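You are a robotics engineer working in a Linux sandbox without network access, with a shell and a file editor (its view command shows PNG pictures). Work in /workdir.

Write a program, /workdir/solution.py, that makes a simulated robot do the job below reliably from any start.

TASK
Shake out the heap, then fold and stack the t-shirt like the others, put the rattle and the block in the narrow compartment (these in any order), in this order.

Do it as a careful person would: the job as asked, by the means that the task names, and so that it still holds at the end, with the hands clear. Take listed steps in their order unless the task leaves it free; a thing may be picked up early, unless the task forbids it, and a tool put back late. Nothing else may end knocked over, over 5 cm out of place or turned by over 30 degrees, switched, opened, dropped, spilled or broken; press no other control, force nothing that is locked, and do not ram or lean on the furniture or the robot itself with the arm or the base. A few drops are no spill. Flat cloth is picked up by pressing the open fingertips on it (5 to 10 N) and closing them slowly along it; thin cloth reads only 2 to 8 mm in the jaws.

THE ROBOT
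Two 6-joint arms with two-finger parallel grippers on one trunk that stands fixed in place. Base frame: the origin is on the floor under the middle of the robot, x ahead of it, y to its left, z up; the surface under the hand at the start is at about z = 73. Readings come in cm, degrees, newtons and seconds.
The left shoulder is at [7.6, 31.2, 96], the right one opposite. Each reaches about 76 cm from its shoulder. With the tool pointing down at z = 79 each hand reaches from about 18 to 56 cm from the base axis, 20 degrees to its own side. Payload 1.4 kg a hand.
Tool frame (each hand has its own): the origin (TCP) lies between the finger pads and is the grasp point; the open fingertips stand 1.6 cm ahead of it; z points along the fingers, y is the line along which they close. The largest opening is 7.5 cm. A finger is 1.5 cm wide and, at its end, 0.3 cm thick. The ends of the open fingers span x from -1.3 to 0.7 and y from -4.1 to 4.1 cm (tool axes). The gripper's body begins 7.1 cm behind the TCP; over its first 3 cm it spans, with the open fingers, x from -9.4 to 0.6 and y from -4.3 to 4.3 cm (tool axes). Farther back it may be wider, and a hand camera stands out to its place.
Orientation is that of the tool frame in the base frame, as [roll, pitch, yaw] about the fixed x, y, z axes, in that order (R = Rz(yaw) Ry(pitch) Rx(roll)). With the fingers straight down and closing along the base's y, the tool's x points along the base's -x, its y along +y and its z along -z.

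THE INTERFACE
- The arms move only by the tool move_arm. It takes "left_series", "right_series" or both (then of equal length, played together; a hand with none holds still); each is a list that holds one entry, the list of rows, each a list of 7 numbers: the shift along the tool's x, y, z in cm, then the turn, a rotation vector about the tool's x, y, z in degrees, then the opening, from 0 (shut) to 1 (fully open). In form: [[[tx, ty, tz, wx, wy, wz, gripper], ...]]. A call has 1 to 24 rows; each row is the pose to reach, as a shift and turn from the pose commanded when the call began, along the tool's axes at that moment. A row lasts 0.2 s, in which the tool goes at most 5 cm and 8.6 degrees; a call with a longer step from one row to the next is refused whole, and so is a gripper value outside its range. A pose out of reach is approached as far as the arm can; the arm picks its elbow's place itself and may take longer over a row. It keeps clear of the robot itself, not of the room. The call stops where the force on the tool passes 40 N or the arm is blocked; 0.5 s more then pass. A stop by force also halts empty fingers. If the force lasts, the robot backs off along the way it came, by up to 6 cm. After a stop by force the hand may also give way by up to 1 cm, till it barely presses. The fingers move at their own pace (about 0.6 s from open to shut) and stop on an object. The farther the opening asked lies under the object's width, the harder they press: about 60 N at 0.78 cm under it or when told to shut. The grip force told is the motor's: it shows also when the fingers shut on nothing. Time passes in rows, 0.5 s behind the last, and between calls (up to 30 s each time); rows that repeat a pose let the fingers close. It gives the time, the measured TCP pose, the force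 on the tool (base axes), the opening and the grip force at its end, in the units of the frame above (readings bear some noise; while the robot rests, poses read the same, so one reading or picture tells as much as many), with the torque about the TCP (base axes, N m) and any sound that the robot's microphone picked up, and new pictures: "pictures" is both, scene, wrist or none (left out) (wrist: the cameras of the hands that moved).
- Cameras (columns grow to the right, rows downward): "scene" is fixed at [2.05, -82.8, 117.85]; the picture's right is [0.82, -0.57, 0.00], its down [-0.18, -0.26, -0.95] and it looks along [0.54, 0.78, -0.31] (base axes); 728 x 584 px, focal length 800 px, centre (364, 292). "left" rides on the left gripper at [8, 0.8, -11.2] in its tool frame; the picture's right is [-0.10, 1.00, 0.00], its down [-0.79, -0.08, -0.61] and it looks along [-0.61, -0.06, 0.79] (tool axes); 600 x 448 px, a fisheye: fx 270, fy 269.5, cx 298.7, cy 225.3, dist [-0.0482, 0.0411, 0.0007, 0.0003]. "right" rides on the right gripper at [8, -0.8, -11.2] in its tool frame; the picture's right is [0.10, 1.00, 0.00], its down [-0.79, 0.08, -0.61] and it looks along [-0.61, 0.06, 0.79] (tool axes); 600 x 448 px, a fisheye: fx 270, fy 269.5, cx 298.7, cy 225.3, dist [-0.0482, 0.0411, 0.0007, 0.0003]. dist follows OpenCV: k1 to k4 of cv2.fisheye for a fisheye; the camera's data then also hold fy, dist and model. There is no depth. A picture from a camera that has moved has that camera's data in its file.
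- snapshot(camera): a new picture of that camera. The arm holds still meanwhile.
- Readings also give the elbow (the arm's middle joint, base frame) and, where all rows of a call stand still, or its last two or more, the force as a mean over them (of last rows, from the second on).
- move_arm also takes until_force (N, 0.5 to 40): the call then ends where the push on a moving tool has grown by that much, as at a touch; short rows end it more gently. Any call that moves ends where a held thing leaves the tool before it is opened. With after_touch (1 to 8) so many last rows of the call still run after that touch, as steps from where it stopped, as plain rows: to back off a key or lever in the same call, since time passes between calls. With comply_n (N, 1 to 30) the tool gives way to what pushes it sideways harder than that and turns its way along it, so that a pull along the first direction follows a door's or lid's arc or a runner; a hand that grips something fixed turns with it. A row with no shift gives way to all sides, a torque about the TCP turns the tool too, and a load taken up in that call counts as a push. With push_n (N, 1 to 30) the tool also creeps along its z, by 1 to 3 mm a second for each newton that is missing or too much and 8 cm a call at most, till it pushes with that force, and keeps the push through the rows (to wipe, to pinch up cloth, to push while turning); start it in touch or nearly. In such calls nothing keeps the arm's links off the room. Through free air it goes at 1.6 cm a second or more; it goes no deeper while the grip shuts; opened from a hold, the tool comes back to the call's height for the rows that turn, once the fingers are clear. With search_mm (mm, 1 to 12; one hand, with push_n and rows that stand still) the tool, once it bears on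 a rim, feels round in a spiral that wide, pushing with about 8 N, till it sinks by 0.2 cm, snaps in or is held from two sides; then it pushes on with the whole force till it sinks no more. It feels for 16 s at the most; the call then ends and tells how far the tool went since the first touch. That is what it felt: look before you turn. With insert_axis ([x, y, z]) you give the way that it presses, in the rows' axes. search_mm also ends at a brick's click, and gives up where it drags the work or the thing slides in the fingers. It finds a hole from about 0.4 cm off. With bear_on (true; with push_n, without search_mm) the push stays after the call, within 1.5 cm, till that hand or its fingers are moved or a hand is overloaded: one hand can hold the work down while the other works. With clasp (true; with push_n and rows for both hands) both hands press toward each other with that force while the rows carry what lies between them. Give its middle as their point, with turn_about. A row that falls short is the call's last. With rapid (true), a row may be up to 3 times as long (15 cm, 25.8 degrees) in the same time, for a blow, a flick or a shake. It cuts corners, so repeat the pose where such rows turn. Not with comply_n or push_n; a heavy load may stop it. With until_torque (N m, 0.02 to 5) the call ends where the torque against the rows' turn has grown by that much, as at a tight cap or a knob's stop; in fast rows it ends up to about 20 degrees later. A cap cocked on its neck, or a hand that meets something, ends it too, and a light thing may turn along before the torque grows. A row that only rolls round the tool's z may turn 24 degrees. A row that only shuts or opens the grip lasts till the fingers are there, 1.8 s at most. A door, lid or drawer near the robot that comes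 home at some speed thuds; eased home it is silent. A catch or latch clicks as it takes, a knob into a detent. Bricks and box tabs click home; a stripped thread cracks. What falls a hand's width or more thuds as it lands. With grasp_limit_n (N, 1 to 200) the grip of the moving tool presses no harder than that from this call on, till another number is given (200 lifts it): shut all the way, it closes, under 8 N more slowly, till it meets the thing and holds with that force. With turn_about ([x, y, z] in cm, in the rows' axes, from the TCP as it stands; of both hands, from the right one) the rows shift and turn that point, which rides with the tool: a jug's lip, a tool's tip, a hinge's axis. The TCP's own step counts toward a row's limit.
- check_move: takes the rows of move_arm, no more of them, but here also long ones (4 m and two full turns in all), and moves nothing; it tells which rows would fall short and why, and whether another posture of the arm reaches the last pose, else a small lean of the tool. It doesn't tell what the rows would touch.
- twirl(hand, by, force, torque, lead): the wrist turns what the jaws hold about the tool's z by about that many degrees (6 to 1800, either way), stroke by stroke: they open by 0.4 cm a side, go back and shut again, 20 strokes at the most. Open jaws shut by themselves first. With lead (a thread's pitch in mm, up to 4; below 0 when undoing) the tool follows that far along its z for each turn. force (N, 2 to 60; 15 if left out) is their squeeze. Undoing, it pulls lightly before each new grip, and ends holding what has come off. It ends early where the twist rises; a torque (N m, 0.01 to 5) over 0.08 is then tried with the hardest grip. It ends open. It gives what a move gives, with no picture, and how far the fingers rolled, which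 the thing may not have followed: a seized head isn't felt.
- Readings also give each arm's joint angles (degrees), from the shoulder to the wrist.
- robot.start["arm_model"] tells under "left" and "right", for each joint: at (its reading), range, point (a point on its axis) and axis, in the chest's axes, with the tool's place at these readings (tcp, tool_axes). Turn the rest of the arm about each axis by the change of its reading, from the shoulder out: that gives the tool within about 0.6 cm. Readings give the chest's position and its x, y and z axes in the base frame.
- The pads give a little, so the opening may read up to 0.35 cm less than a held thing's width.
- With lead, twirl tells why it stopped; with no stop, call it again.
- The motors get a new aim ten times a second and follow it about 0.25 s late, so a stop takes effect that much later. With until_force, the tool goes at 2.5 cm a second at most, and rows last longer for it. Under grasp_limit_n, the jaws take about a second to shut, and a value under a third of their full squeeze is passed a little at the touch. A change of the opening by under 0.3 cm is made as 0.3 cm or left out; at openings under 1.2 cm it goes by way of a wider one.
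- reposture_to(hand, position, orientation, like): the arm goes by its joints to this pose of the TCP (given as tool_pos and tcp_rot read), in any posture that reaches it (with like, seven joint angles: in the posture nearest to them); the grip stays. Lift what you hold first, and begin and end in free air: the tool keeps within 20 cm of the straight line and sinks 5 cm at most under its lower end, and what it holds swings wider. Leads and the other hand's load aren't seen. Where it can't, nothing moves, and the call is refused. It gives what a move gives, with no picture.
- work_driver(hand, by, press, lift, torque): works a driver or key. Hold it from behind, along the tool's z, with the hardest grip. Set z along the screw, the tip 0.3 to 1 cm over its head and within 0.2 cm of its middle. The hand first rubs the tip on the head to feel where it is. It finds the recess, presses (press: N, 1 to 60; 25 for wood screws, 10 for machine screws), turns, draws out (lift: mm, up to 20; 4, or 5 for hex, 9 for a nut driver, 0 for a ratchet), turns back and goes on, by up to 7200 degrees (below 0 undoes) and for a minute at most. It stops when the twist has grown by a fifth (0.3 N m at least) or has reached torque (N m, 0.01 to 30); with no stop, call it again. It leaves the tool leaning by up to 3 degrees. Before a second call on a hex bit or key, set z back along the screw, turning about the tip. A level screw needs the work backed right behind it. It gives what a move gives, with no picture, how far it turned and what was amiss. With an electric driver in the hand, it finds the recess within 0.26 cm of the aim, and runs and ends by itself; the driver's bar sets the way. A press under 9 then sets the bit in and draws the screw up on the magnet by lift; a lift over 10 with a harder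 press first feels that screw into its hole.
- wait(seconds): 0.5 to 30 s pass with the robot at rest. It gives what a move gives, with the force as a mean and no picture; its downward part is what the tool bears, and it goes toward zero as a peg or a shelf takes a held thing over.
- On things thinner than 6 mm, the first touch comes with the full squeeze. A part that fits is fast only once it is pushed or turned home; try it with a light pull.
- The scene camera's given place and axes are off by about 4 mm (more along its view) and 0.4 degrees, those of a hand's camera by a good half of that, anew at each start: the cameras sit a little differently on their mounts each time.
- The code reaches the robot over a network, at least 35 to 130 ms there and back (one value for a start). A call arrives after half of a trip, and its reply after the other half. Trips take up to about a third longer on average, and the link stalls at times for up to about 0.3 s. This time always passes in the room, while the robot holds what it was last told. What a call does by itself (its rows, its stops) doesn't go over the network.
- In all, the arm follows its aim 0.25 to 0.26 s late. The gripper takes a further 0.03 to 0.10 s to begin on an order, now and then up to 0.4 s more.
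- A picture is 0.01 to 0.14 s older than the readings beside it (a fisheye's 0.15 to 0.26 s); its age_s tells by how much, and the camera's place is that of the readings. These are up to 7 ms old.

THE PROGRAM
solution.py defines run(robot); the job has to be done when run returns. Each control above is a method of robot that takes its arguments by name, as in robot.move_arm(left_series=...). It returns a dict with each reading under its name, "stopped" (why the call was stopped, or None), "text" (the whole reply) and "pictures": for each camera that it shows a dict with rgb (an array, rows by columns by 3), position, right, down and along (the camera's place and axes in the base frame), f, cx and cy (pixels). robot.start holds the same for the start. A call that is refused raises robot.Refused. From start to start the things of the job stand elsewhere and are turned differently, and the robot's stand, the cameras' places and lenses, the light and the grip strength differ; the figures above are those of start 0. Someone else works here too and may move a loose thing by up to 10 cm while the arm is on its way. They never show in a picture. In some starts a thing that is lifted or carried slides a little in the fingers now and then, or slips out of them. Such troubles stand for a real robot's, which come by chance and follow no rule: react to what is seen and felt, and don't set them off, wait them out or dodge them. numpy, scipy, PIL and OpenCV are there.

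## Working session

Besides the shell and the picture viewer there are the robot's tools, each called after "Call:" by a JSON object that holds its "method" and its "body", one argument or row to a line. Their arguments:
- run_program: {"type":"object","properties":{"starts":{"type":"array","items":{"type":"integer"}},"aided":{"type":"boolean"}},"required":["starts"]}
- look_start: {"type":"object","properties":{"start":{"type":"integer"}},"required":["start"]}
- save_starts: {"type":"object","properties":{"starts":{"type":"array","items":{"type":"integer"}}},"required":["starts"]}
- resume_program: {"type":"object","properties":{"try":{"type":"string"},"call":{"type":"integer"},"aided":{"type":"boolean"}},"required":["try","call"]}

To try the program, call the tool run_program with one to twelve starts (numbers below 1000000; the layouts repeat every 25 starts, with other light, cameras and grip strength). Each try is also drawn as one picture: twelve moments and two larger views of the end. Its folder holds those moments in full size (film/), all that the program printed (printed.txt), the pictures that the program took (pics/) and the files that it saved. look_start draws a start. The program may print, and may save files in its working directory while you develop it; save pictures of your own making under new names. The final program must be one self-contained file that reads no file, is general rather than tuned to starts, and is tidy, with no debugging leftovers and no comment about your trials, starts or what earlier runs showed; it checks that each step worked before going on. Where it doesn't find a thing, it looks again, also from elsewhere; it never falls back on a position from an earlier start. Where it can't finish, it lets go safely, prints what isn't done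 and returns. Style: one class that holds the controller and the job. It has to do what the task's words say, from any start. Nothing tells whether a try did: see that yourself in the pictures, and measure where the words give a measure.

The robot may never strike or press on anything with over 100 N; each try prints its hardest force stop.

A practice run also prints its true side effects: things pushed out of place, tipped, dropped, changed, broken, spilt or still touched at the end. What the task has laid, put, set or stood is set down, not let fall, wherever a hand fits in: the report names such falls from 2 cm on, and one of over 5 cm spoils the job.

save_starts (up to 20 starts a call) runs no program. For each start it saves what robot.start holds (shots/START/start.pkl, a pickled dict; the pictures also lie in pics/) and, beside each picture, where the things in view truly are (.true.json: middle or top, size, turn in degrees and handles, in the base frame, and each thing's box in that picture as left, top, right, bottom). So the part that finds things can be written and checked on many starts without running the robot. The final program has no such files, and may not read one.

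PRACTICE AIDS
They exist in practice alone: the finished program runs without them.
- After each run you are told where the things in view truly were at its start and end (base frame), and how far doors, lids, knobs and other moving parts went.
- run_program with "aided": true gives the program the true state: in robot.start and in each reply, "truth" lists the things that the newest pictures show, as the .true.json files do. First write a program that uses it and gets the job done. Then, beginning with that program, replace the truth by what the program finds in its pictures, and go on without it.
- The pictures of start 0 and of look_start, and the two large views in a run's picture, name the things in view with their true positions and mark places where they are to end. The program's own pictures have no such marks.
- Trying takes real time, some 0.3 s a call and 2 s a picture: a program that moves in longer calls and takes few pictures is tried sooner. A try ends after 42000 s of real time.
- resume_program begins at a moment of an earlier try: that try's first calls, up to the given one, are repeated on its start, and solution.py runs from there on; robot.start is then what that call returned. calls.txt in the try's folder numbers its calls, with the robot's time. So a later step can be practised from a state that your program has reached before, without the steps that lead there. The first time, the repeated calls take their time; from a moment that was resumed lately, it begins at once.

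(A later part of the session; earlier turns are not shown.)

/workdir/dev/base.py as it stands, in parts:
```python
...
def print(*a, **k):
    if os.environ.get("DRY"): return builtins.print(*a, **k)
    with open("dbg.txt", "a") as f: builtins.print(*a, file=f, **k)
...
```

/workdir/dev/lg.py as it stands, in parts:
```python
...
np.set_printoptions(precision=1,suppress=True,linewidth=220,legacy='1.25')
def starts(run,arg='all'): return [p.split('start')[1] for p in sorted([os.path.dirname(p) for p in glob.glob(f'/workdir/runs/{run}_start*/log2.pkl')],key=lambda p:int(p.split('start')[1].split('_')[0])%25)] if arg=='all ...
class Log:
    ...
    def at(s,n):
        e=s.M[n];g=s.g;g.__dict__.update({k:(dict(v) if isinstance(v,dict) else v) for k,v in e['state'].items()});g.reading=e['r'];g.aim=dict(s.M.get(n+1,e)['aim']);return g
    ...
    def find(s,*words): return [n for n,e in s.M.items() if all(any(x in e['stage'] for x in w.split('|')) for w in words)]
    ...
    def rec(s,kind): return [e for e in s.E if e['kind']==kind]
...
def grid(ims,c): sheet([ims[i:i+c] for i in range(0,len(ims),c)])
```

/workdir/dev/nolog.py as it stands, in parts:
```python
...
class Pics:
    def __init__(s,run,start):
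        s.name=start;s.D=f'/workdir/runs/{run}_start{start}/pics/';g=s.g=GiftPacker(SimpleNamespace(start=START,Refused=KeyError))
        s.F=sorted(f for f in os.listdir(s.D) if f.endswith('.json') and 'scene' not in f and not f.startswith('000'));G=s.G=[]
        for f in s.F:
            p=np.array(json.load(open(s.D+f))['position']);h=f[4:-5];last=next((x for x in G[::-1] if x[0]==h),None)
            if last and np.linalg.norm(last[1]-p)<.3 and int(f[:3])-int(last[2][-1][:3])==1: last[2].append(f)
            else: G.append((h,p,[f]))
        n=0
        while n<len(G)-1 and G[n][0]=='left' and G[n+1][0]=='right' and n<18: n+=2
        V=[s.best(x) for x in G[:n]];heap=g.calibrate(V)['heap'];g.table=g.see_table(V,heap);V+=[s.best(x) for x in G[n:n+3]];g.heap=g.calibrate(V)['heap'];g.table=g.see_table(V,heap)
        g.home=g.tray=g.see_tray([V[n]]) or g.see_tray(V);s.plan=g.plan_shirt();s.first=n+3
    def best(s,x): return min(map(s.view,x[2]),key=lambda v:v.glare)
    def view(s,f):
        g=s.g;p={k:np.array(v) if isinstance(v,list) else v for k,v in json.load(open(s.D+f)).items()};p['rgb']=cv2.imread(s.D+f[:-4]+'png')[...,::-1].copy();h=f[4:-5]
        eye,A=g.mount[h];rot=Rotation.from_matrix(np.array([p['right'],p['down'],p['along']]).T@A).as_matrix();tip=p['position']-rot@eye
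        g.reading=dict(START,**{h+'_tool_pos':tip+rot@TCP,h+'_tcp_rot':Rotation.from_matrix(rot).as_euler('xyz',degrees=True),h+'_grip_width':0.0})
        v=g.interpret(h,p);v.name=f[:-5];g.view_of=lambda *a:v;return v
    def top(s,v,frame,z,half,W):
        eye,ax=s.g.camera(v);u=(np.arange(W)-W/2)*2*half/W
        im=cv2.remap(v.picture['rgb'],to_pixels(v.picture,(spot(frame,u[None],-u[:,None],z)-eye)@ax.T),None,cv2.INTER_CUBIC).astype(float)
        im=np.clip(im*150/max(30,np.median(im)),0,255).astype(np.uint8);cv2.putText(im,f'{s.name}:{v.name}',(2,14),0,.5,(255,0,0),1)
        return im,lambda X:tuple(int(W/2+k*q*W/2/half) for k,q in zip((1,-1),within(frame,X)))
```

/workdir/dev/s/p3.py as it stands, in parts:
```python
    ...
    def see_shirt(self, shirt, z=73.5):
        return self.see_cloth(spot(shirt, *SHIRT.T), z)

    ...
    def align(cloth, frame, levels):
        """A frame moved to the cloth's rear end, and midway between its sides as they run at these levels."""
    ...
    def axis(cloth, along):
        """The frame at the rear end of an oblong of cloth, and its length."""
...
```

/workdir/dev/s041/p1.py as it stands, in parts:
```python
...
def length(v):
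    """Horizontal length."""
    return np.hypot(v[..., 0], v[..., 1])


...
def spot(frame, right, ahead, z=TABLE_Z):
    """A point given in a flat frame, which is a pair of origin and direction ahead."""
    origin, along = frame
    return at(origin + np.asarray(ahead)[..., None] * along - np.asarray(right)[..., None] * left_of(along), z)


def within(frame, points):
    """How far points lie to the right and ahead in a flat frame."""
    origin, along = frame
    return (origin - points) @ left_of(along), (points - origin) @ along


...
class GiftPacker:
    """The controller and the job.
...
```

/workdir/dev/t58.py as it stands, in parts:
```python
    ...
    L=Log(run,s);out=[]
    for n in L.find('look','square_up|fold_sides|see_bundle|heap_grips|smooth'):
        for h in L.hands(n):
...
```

View /tmp/v.png

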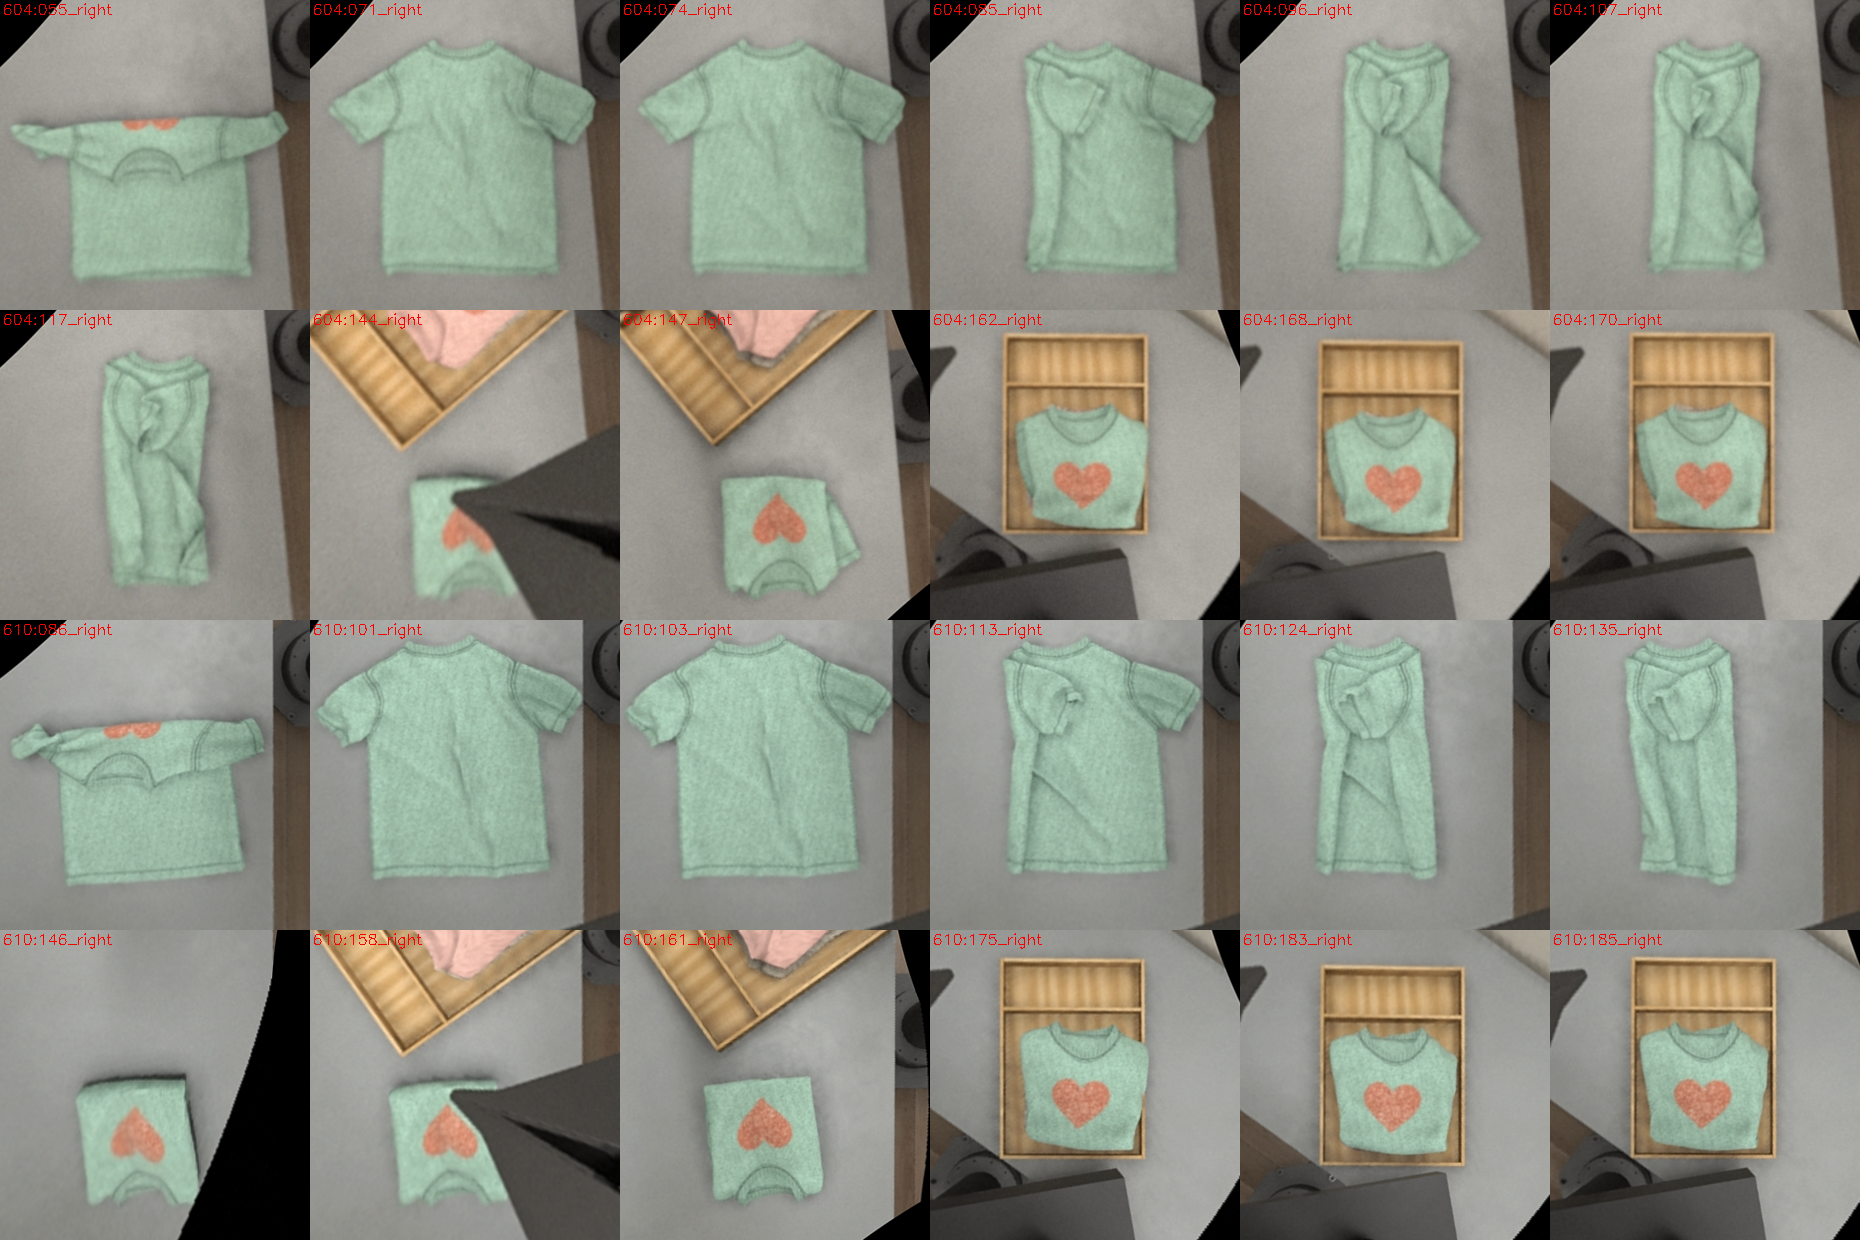

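```bash
cd /workdir/dev; export OMP_NUM_THREADS=1; cat > hemall.py <<'E'
from nolog import *
out=[]
def strip(g,c,plan):
    f=g.align(c,plan,range(7,30));return f
for run in sys.argv[1].split(','):
    logged=bool(starts(run))
    for s in starts(run) or sorted(x.split('start')[1] for x in glob.glob(f'/workdir/runs/{run}_start*')):
      try:
        if logged:
            L=Log(run,s);plan=L.rec('plan_shirt')[0]['out'];A=L.find('fold_sides|see_bundle','look');V=[]
            for n in [n for n in A if n+1 not in A]:
                v=L.view(n);g=L.at(n);g.view_of=lambda *a:v;V.append((g.see_shirt(plan,73.8),L.top(n,(spot(plan,0,19),plan[1]),74,23,184)[0]))
        else:
            p=Pics(run,s);g=p.g;plan=p.plan;V=[];go=False
            for x in p.G[p.first:]:
                if x[1][2]<95: continue
                v=p.best(x)
                try: c=g.see_shirt(plan,73.8)
                except Exception: continue
                go|=len(c)>900*16
                if go and length(c.mean(0)-spot(plan,0,19))<16 and length(x[1]-c.mean(0))<22: V.append((c,p.top(v,(spot(plan,0,19),plan[1]),74,23,184)[0]))
        out.append(dict(run=run,s=s,plan=plan,V=[(c.astype(np.float32),im) for c,im in V]))
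      except Exception as e: print(run,s,repr(e)[:60])
pickle.dump(out,open(sys.argv[2],'wb'))
E
python hemall.py 032,033,034,038,041 /tmp/h1.pkl & python hemall.py 035,036 /tmp/h2.pkl; wait; cat > hem2.py <<'E'
from lg import *
D=pickle.load(open('/tmp/h1.pkl','rb'))+pickle.load(open('/tmp/h2.pkl','rb'));R=[]
for d in D:
    S=[];B=None
    for c,im in d['V']:
        x,y=within(d['plan'],c)
        if np.ptp(y)<27: B=(c,im);continue
        y=y-y.min();ch=x[abs(y-26)<3]
        if np.ptp(ch)<22: S.append(([np.percentile(k*(x[y<13]-ch.mean()),99.7) for k in (-1,1)],im))
    if not S or B is None: continue
    w=min(cv2.minAreaRect(B[0][:,:2].astype(np.float32).copy())[1]);wx=np.ptp(within(GiftPacker.axis(B[0].astype(float),-d['plan'][1])[0],B[0])[0])
    R.append((wx,d,S,B))
R.sort(key=lambda r:-r[0]);print(len(R),np.round([r[0] for r in R],1))
for wx,d,S,B in R[:10]: print(d['s'],'%.1f'%wx,[np.round(s[0],1).tolist() for s in S])
print('wide first:',[(d['s'],round(float(max(S[0][0])),1),round(float(wx),1)) for wx,d,S,B in R if max(S[0][0])>12])
T=[r for r in R if max(r[2][0][0])>12 or r[0]>19.5][:16];z=0*T[0][3][1]
grid([im for wx,d,S,B in T for im in ([s[1] for s in S[:3]]+[z]*3)[:3]+[B[1]]+[z]],10)
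E
python hem2.py
```

```text
78 [22.4 22.2 20.7 20.2 19.9 19.8 19.8 19.7 19.7 19.4 19.3 19.1 19.1 19.  19.  18.9 18.7 18.6 18.5 18.5 18.5 18.5 18.5 18.5 18.4 18.4 18.4 18.3 18.3 18.3 18.3 18.3 18.3 18.2 18.1 18.1 18.1 18.1 17.9 17.8 17.8 17.8 17.7
 17.7 17.7 17.7 17.7 17.7 17.6 17.6 17.6 17.5 17.5 17.5 17.4 17.4 17.3 17.3 17.3 17.2 17.2 17.2 17.2 17.2 17.1 17.1 17.1 17.  17.  17.  17.  17.  16.9 16.6 16.5 16.5 16.4 16.1]
170 22.4 [[12.3, 10.3], [6.9, 9.5]]
604 22.2 [[9.0, 13.3], [8.9, 9.4], [7.4, 8.6]]
409 20.7 [[7.3, 9.2]]
431 20.2 [[12.8, 9.0], [7.2, 8.9]]
138 19.9 [[12.9, 7.4], [8.0, 7.2]]
484 19.8 [[11.9, 12.4], [7.1, 12.5], [7.1, 8.2]]
145 19.8 [[5.8, 11.9]]
406 19.7 [[11.8, 11.7], [6.5, 11.2]]
481 19.7 [[8.3, 14.2], [8.3, 8.6]]
417 19.4 [[7.5, 14.5], [7.8, 9.8], [7.0, 6.0]]
wide first: [('170', 12.3, 22.4), ('604', 13.3, 22.2), ('431', 12.8, 20.2), ('138', 12.9, 19.9), ('484', 12.4, 19.8), ('481', 14.2, 19.7), ('417', 14.5, 19.4), ('135', 14.2, 19.0), ('420', 13.9, 19.0), ('422', 13.0, 18.9), ('202', 12.0, 18.7), ('419', 12.6, 18.5), ('434', 13.1, 18.5), ('129', 13.4, 18.5), ('404', 13.8, 18.5), ('173', 13.6, 18.5), ('140', 12.2, 18.5), ('148', 12.5, 18.4), ('410', 14.6, 18.4), ('601', 13.8, 18.3), ('606', 12.9, 18.3), ('169', 12.3, 18.3), ('609', 12.8, 18.3), ('164', 12.9, 18.1), ('158', 14.2, 18.1), ('167', 13.2, 17.9), ('440', 13.4, 17.8), ('403', 13.0, 17.8), ('423', 12.4, 17.7), ('153', 14.6, 17.7), ('421', 13.7, 17.7), ('603', 12.1, 17.7), ('401', 15.5, 17.7), ('142', 13.8, 17.7), ('611', 12.5, 17.6), ('131', 12.2, 17.6), ('605', 13.7, 17.6), ('445', 13.0, 17.5), ('607', 13.2, 17.5), ('166', 13.5, 17.4), ('132', 12.9, 17.3), ('163', 12.2, 17.3), ('416', 12.7, 17.2), ('429', 13.1, 17.2), ('150', 15.2, 17.2), ('407', 12.1, 17.2), ('136', 12.2, 17.1), ('408', 13.1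, 17.0), ('137', 13.1, 17.0), ('159', 12.7, 16.9), ('415', 13.7, 16.5), ('411', 12.8, 16.5), ('412', 12.6, 16.4)]
```

View /tmp/v.png

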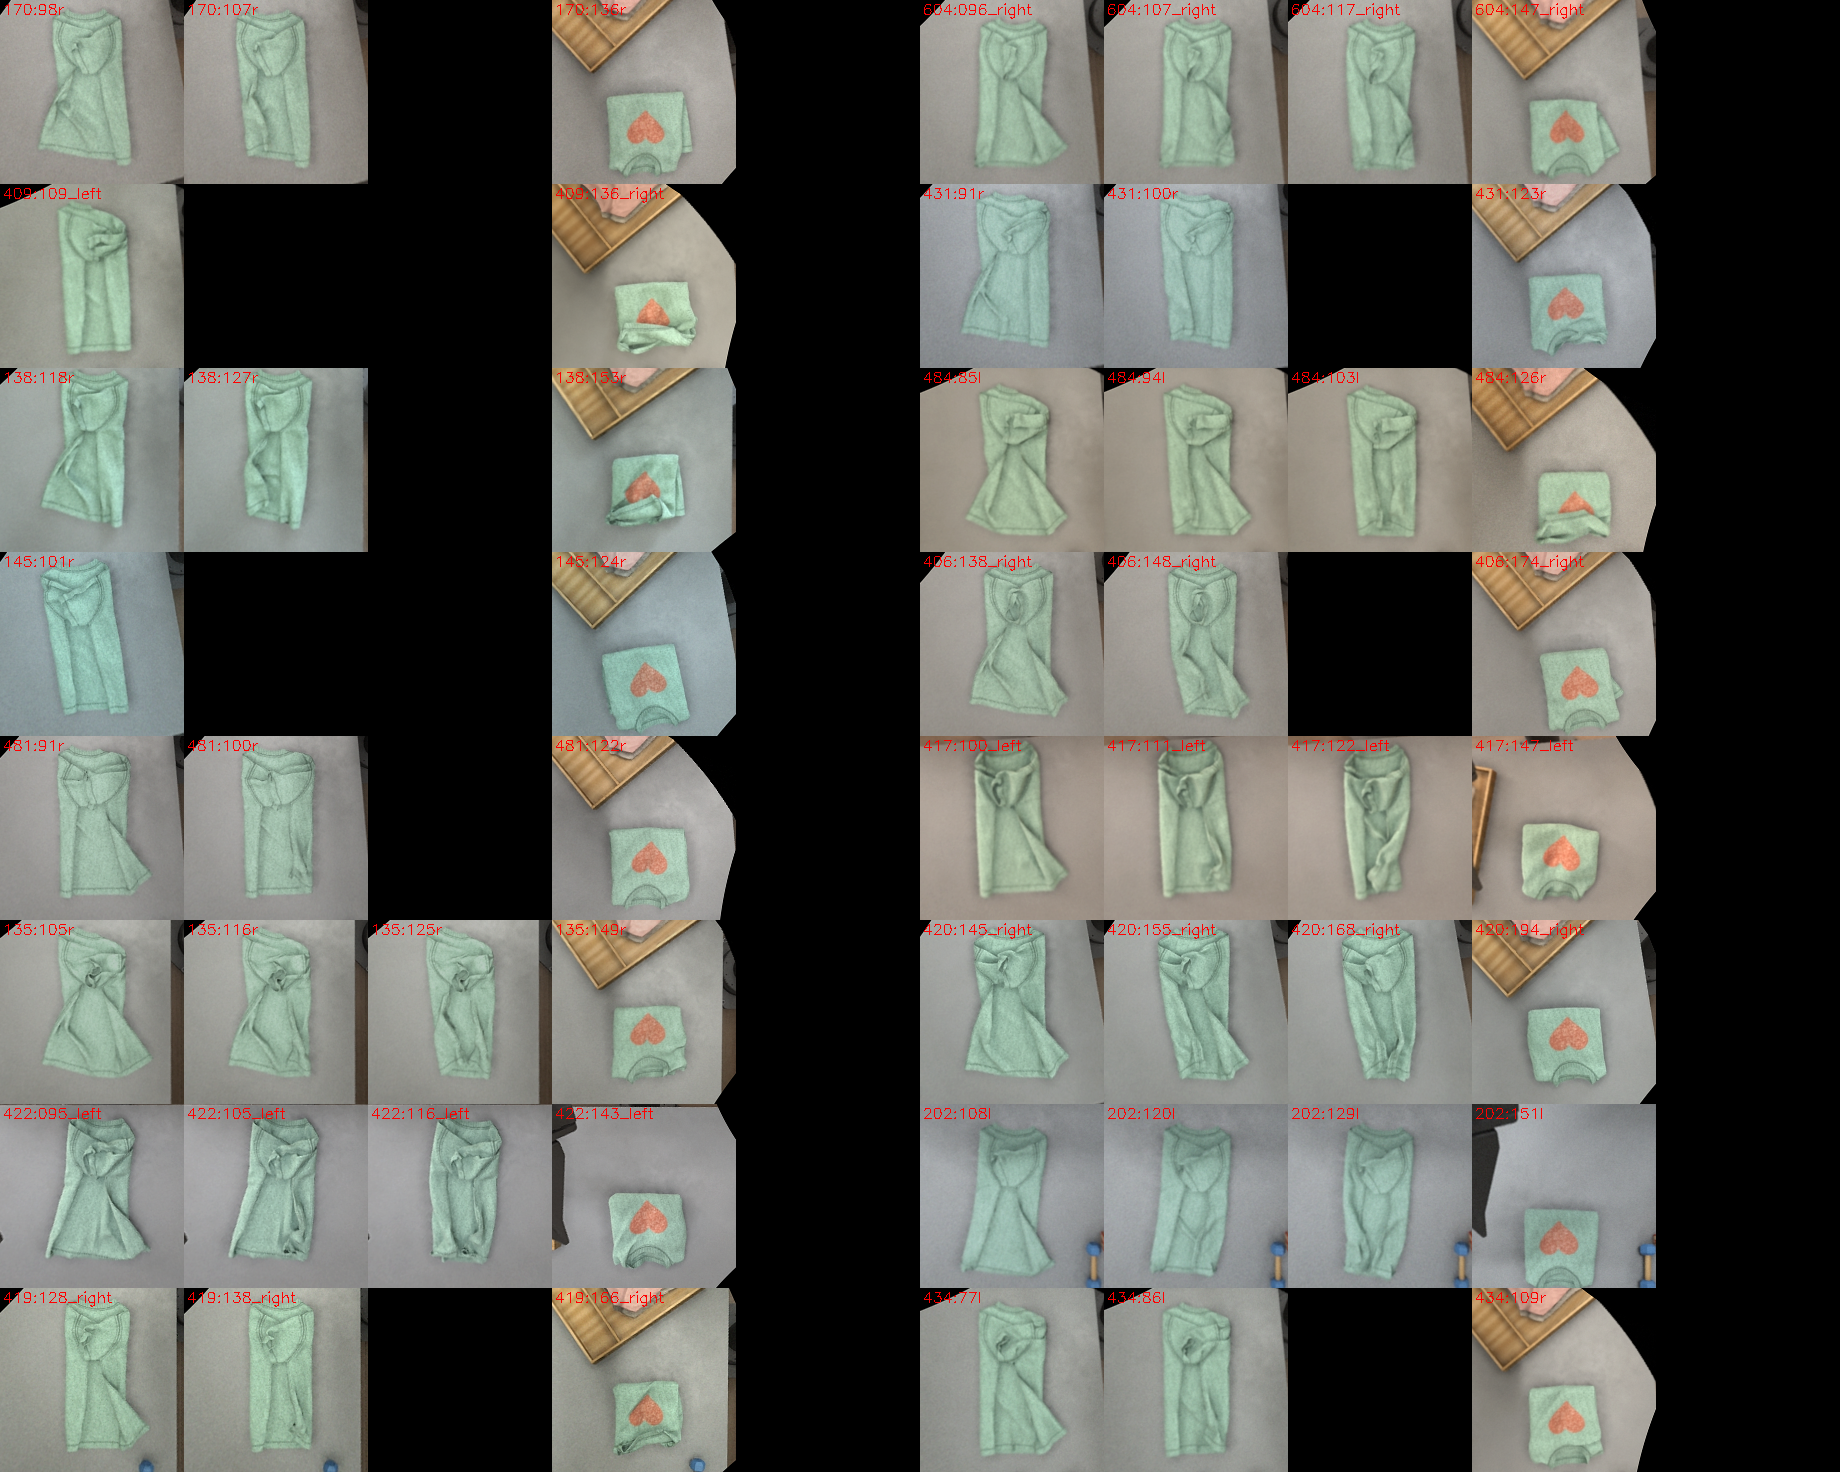

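```bash
cd /workdir/dev; ls; cat build.sh; md5sum ../solution.py; wc -l s/*.py; diff -r s s041
```

```text
ab.py
bA.py
base.py
base_old.py
bc.py
bd.py
beam2.py
beam3.py
beam4.py
beam5.py
bias.py
big.py
build.sh
bv.py
bz.py
cal.pkl
cal2.py
cal3.py
cal4.py
calib.py
cam.py
cb.py
cu.py
cu2.py
cu3.py
cuts.py
dall.sh
data.py
dry.py
dry2.py
dry3.py
e.py
e1.py
e10.py
e11.py
e12.py
e13.py
e14.py
e15.py
e16.py
e17.py
e18.py
e2.py
e3.py
e4.py
e5.py
e6.py
e7.py
e8.py
e9.py
ed.py
ev.py
f459.py
f459b.py
fh.py
fin.py
final_035.py
final_041.py
fr.py
fr2.py
fv.py
gp.py
hc.py
heap.py
hem2.py
hemall.py
hf.py
hg.py
hm.py
judge.py
k1.py
lay.py
layouts.pkl
lg.py
lib.py
mklay.py
mkres.py
multi.py
nk.py
nolog.py
oe.py
oe2.py
ol.py
om.py
pd.py
pick.py
pk.py
pm.py
po.py
po2.py
ps.py
px.py
rsy.py
s
s020
s021
s022
s023
s024
s025
s026
s027
s028
s029
s030
s031
s032
s033
s034
s034b
s035
s038b
s041
se.py
seg.py
seq.py
sf.py
sh.py
sh2.py
sh3.py
show.py
sm.py
sm2.py
sp.py
sq.py
sv.py
sz.py
t.py
t1.py
t10.py
t11.py
t12.py
t13.py
t14.py
t15.py
t16.py
t17.py
t18.py
t19.py
t2.py
t20.py
t21.py
t22.py
t23.py
t24.py
t25.py
t26.py
t27.py
t28.py
t29.py
t3.py
t30.py
t31.py
t32.py
t33.py
t34.py
t35.py
t36.py
t37.py
t38.py
t39.py
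t4.py
t40.py
t41.py
t42.py
t43.py
t44.py
t45.py
t46.py
t47.py
t48.py
t49.py
t5.py
t50.py
t51.py
t52.py
t53.py
t54.py
t55.py
t56.py
t57.py
t58.py
t59.py
t6.py
t60.py
t61.py
t62.py
t63.py
t64.py
t7.py
t8.py
t9.py
tab.py
tb.py
tcal.py
theap.py
tidy1.py
tk.py
tl.py
tm.py
tops.py
ts.py
ttab.py
ttip.py
ty.py
var.py
var0.py
vis.py
wrap.py
cd /workdir/dev; cat s/p1.py s/p2.py s/p3.py $@ > ../solution.py; python -m py_compile ../solution.py && wc -l ../solution.py
b6e3a8c345b7f8d6ca4c9e93820ad55f  ../solution.py
  623 s/p1.py
  286 s/p2.py
  818 s/p3.py
 1727 total
diff -r s/p3.py s041/p3.py
156,157c156,157
<     def heap_grips(self, heading, slack):
<         """Grips on the two tips that stick out farthest from the heap, about along a heading from right to left."""
---
>     def heap_grips(self):
>         """Grips on the two tips that stick out farthest from the heap toward either hand."""
159,160c159,160
<         angles = np.arange(-slack, slack + 1, 2)
<         ways = toward(heading + angles)
---
>         angles = np.arange(-60, 61, 2)
>         ways = toward(azimuth(self.table[1]) + 108 + angles)
170,172c170,172
<         """Take the heap by both sleeves, after drawing it over by the left one if the left hand can't reach that."""
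<         grips = self.heap_grips(azimuth(self.table[1]) + 108, 60)
<         for _ in range(2):
---
>         """Take the heap by both sleeves, after passing the left one over if the left hand can't reach it."""
>         for _ in range(3):
>             grips = self.heap_grips()
179d178
<             grips = self.heap_grips(azimuth(cuff + pull / 2 - grips["right"][0]), 12)
```

```bash
cd /workdir/dev; sed -n 150,200p s/p3.py; bash build.sh; awk 'length>120' ../solution.py | wc -l; (time timeout 500 python dry2.py "[8,10]") 2>&1 | tail -20
```

```text
    def pass_over(self, grip, pull):
        """With the right hand, draw a piece of the shirt toward the left one, which can't reach it."""
        tip, rot = self.pinch({"right": grip}, 0.45, 10)["right"]
        self.trace([{"right": (tip + pull * t + 1.2 * UP, rot)} for t in (0.2, 1)], 2.5)
        self.release({"right": 1.5 * unit(pull)}, 0.4)

    def heap_grips(self, heading, slack):
        """Grips on the two tips that stick out farthest from the heap, about along a heading from right to left."""
        cloth = self.see_cloth(ring(at(self.heap, 75), 16), 74, ["right"])
        angles = np.arange(-slack, slack + 1, 2)
        ways = toward(heading + angles)
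        way = ways[np.argmax(np.ptp(cloth @ ways.T, axis=0) - (angles / 35) ** 2)]
        left, right = farthest(cloth, way), farthest(cloth, -way)
        way = unit(left - right)
        cuff = cloth[length(cloth - left - 1.7 * left_of(way)) < 3].mean(0) - 0.5 * way
        inward = -toward(azimuth(way) + 22)
        return {"left": (cuff, inward, azimuth(inward), 90),
                "right": (right + 1.75 * way - 0.45 * left_of(way), 0.1 * way, azimuth(way) + 80, 45)}

    def pick_heap(self):
        """Take the heap by both sleeves, after drawing it over by the left one if the left hand can't reach that."""
        grips = self.heap_grips(azimuth(self.table[1]) + 108, 60)
        for _ in range(2):
            cuff, inward, _, _ = grips["left"]
            if length(cuff - ROOT["left"]) < 65:
                break
            pull = unit(unit(at(ROOT["left"] - cuff, 0)) - 0.5 * inward) * (length(cuff - ROOT["left"]) - 59)
            self.pass_over(grips["left"], pull)
            self.heap = self.heap + pull / 2
            grips = self.heap_grips(azimuth(cuff + pull / 2 - grips["right"][0]), 12)
        held = self.pinch(grips, 0.55, 15, 0.17)
        self.heap = None
        return held

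    def pick_sleeves(self, shirt):
        """Take a badly laid shirt by its outermost ends on the table, to shake it out once more."""
        cloth, grips = self.see_shirt(shirt), {}
        along = self.face_hem(cloth, shirt)[1]
        cloth = cloth[(outside(cloth, *self.table, TABLE_SIZE) < 0) & (cloth @ along > np.median(cloth @ along) - 3)]
        for hand in HANDS:
            out = spot((0, along), 0.97 * SIDE[hand], 0.26, 0)
            grips[hand] = cloth[length(cloth - farthest(cloth, out)) < 3.7].mean(0), -out, azimuth(out), 90
        return self.pinch(grips, 0.55, 15)

    def shake_out(self, held, shirt):
        """Hold the shirt up by its sleeves, shake it, and lay it down from the hem to the shoulders."""
        span, middle = held["left"][0] - held["right"][0], (held["left"][0] + held["right"][0]) / 2
        across = -left_of(shirt[1])
        swivel = wrap(azimuth(across) - azimuth(span))
        rots = {hand: tool(azimuth(rot[:, 1]) - 98 + swivel, 10) for hand, (_, rot) in held.items()}

1727 ../solution.py
0
8 a 215 T 423+27 toys 4 fold=5/10,g4.7 stack=0/5,g5.4 lay=6:48/0:17 
10 a 225 T 420+27 toys 4 fold=5/10,g5.2 stack=5/10,g3.5 lay=6:47/0:6 

real	0m54.980s
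user	0m54.310s
sys	0m0.401s
```

```bash
cd /workdir/dev; cp ../solution.py final_042.py; rm -rf s042; cp -r s s042; md5sum final_042.py
```

```text
1f07a66bb43f98d9a8082bc8f20c1285  final_042.py
```

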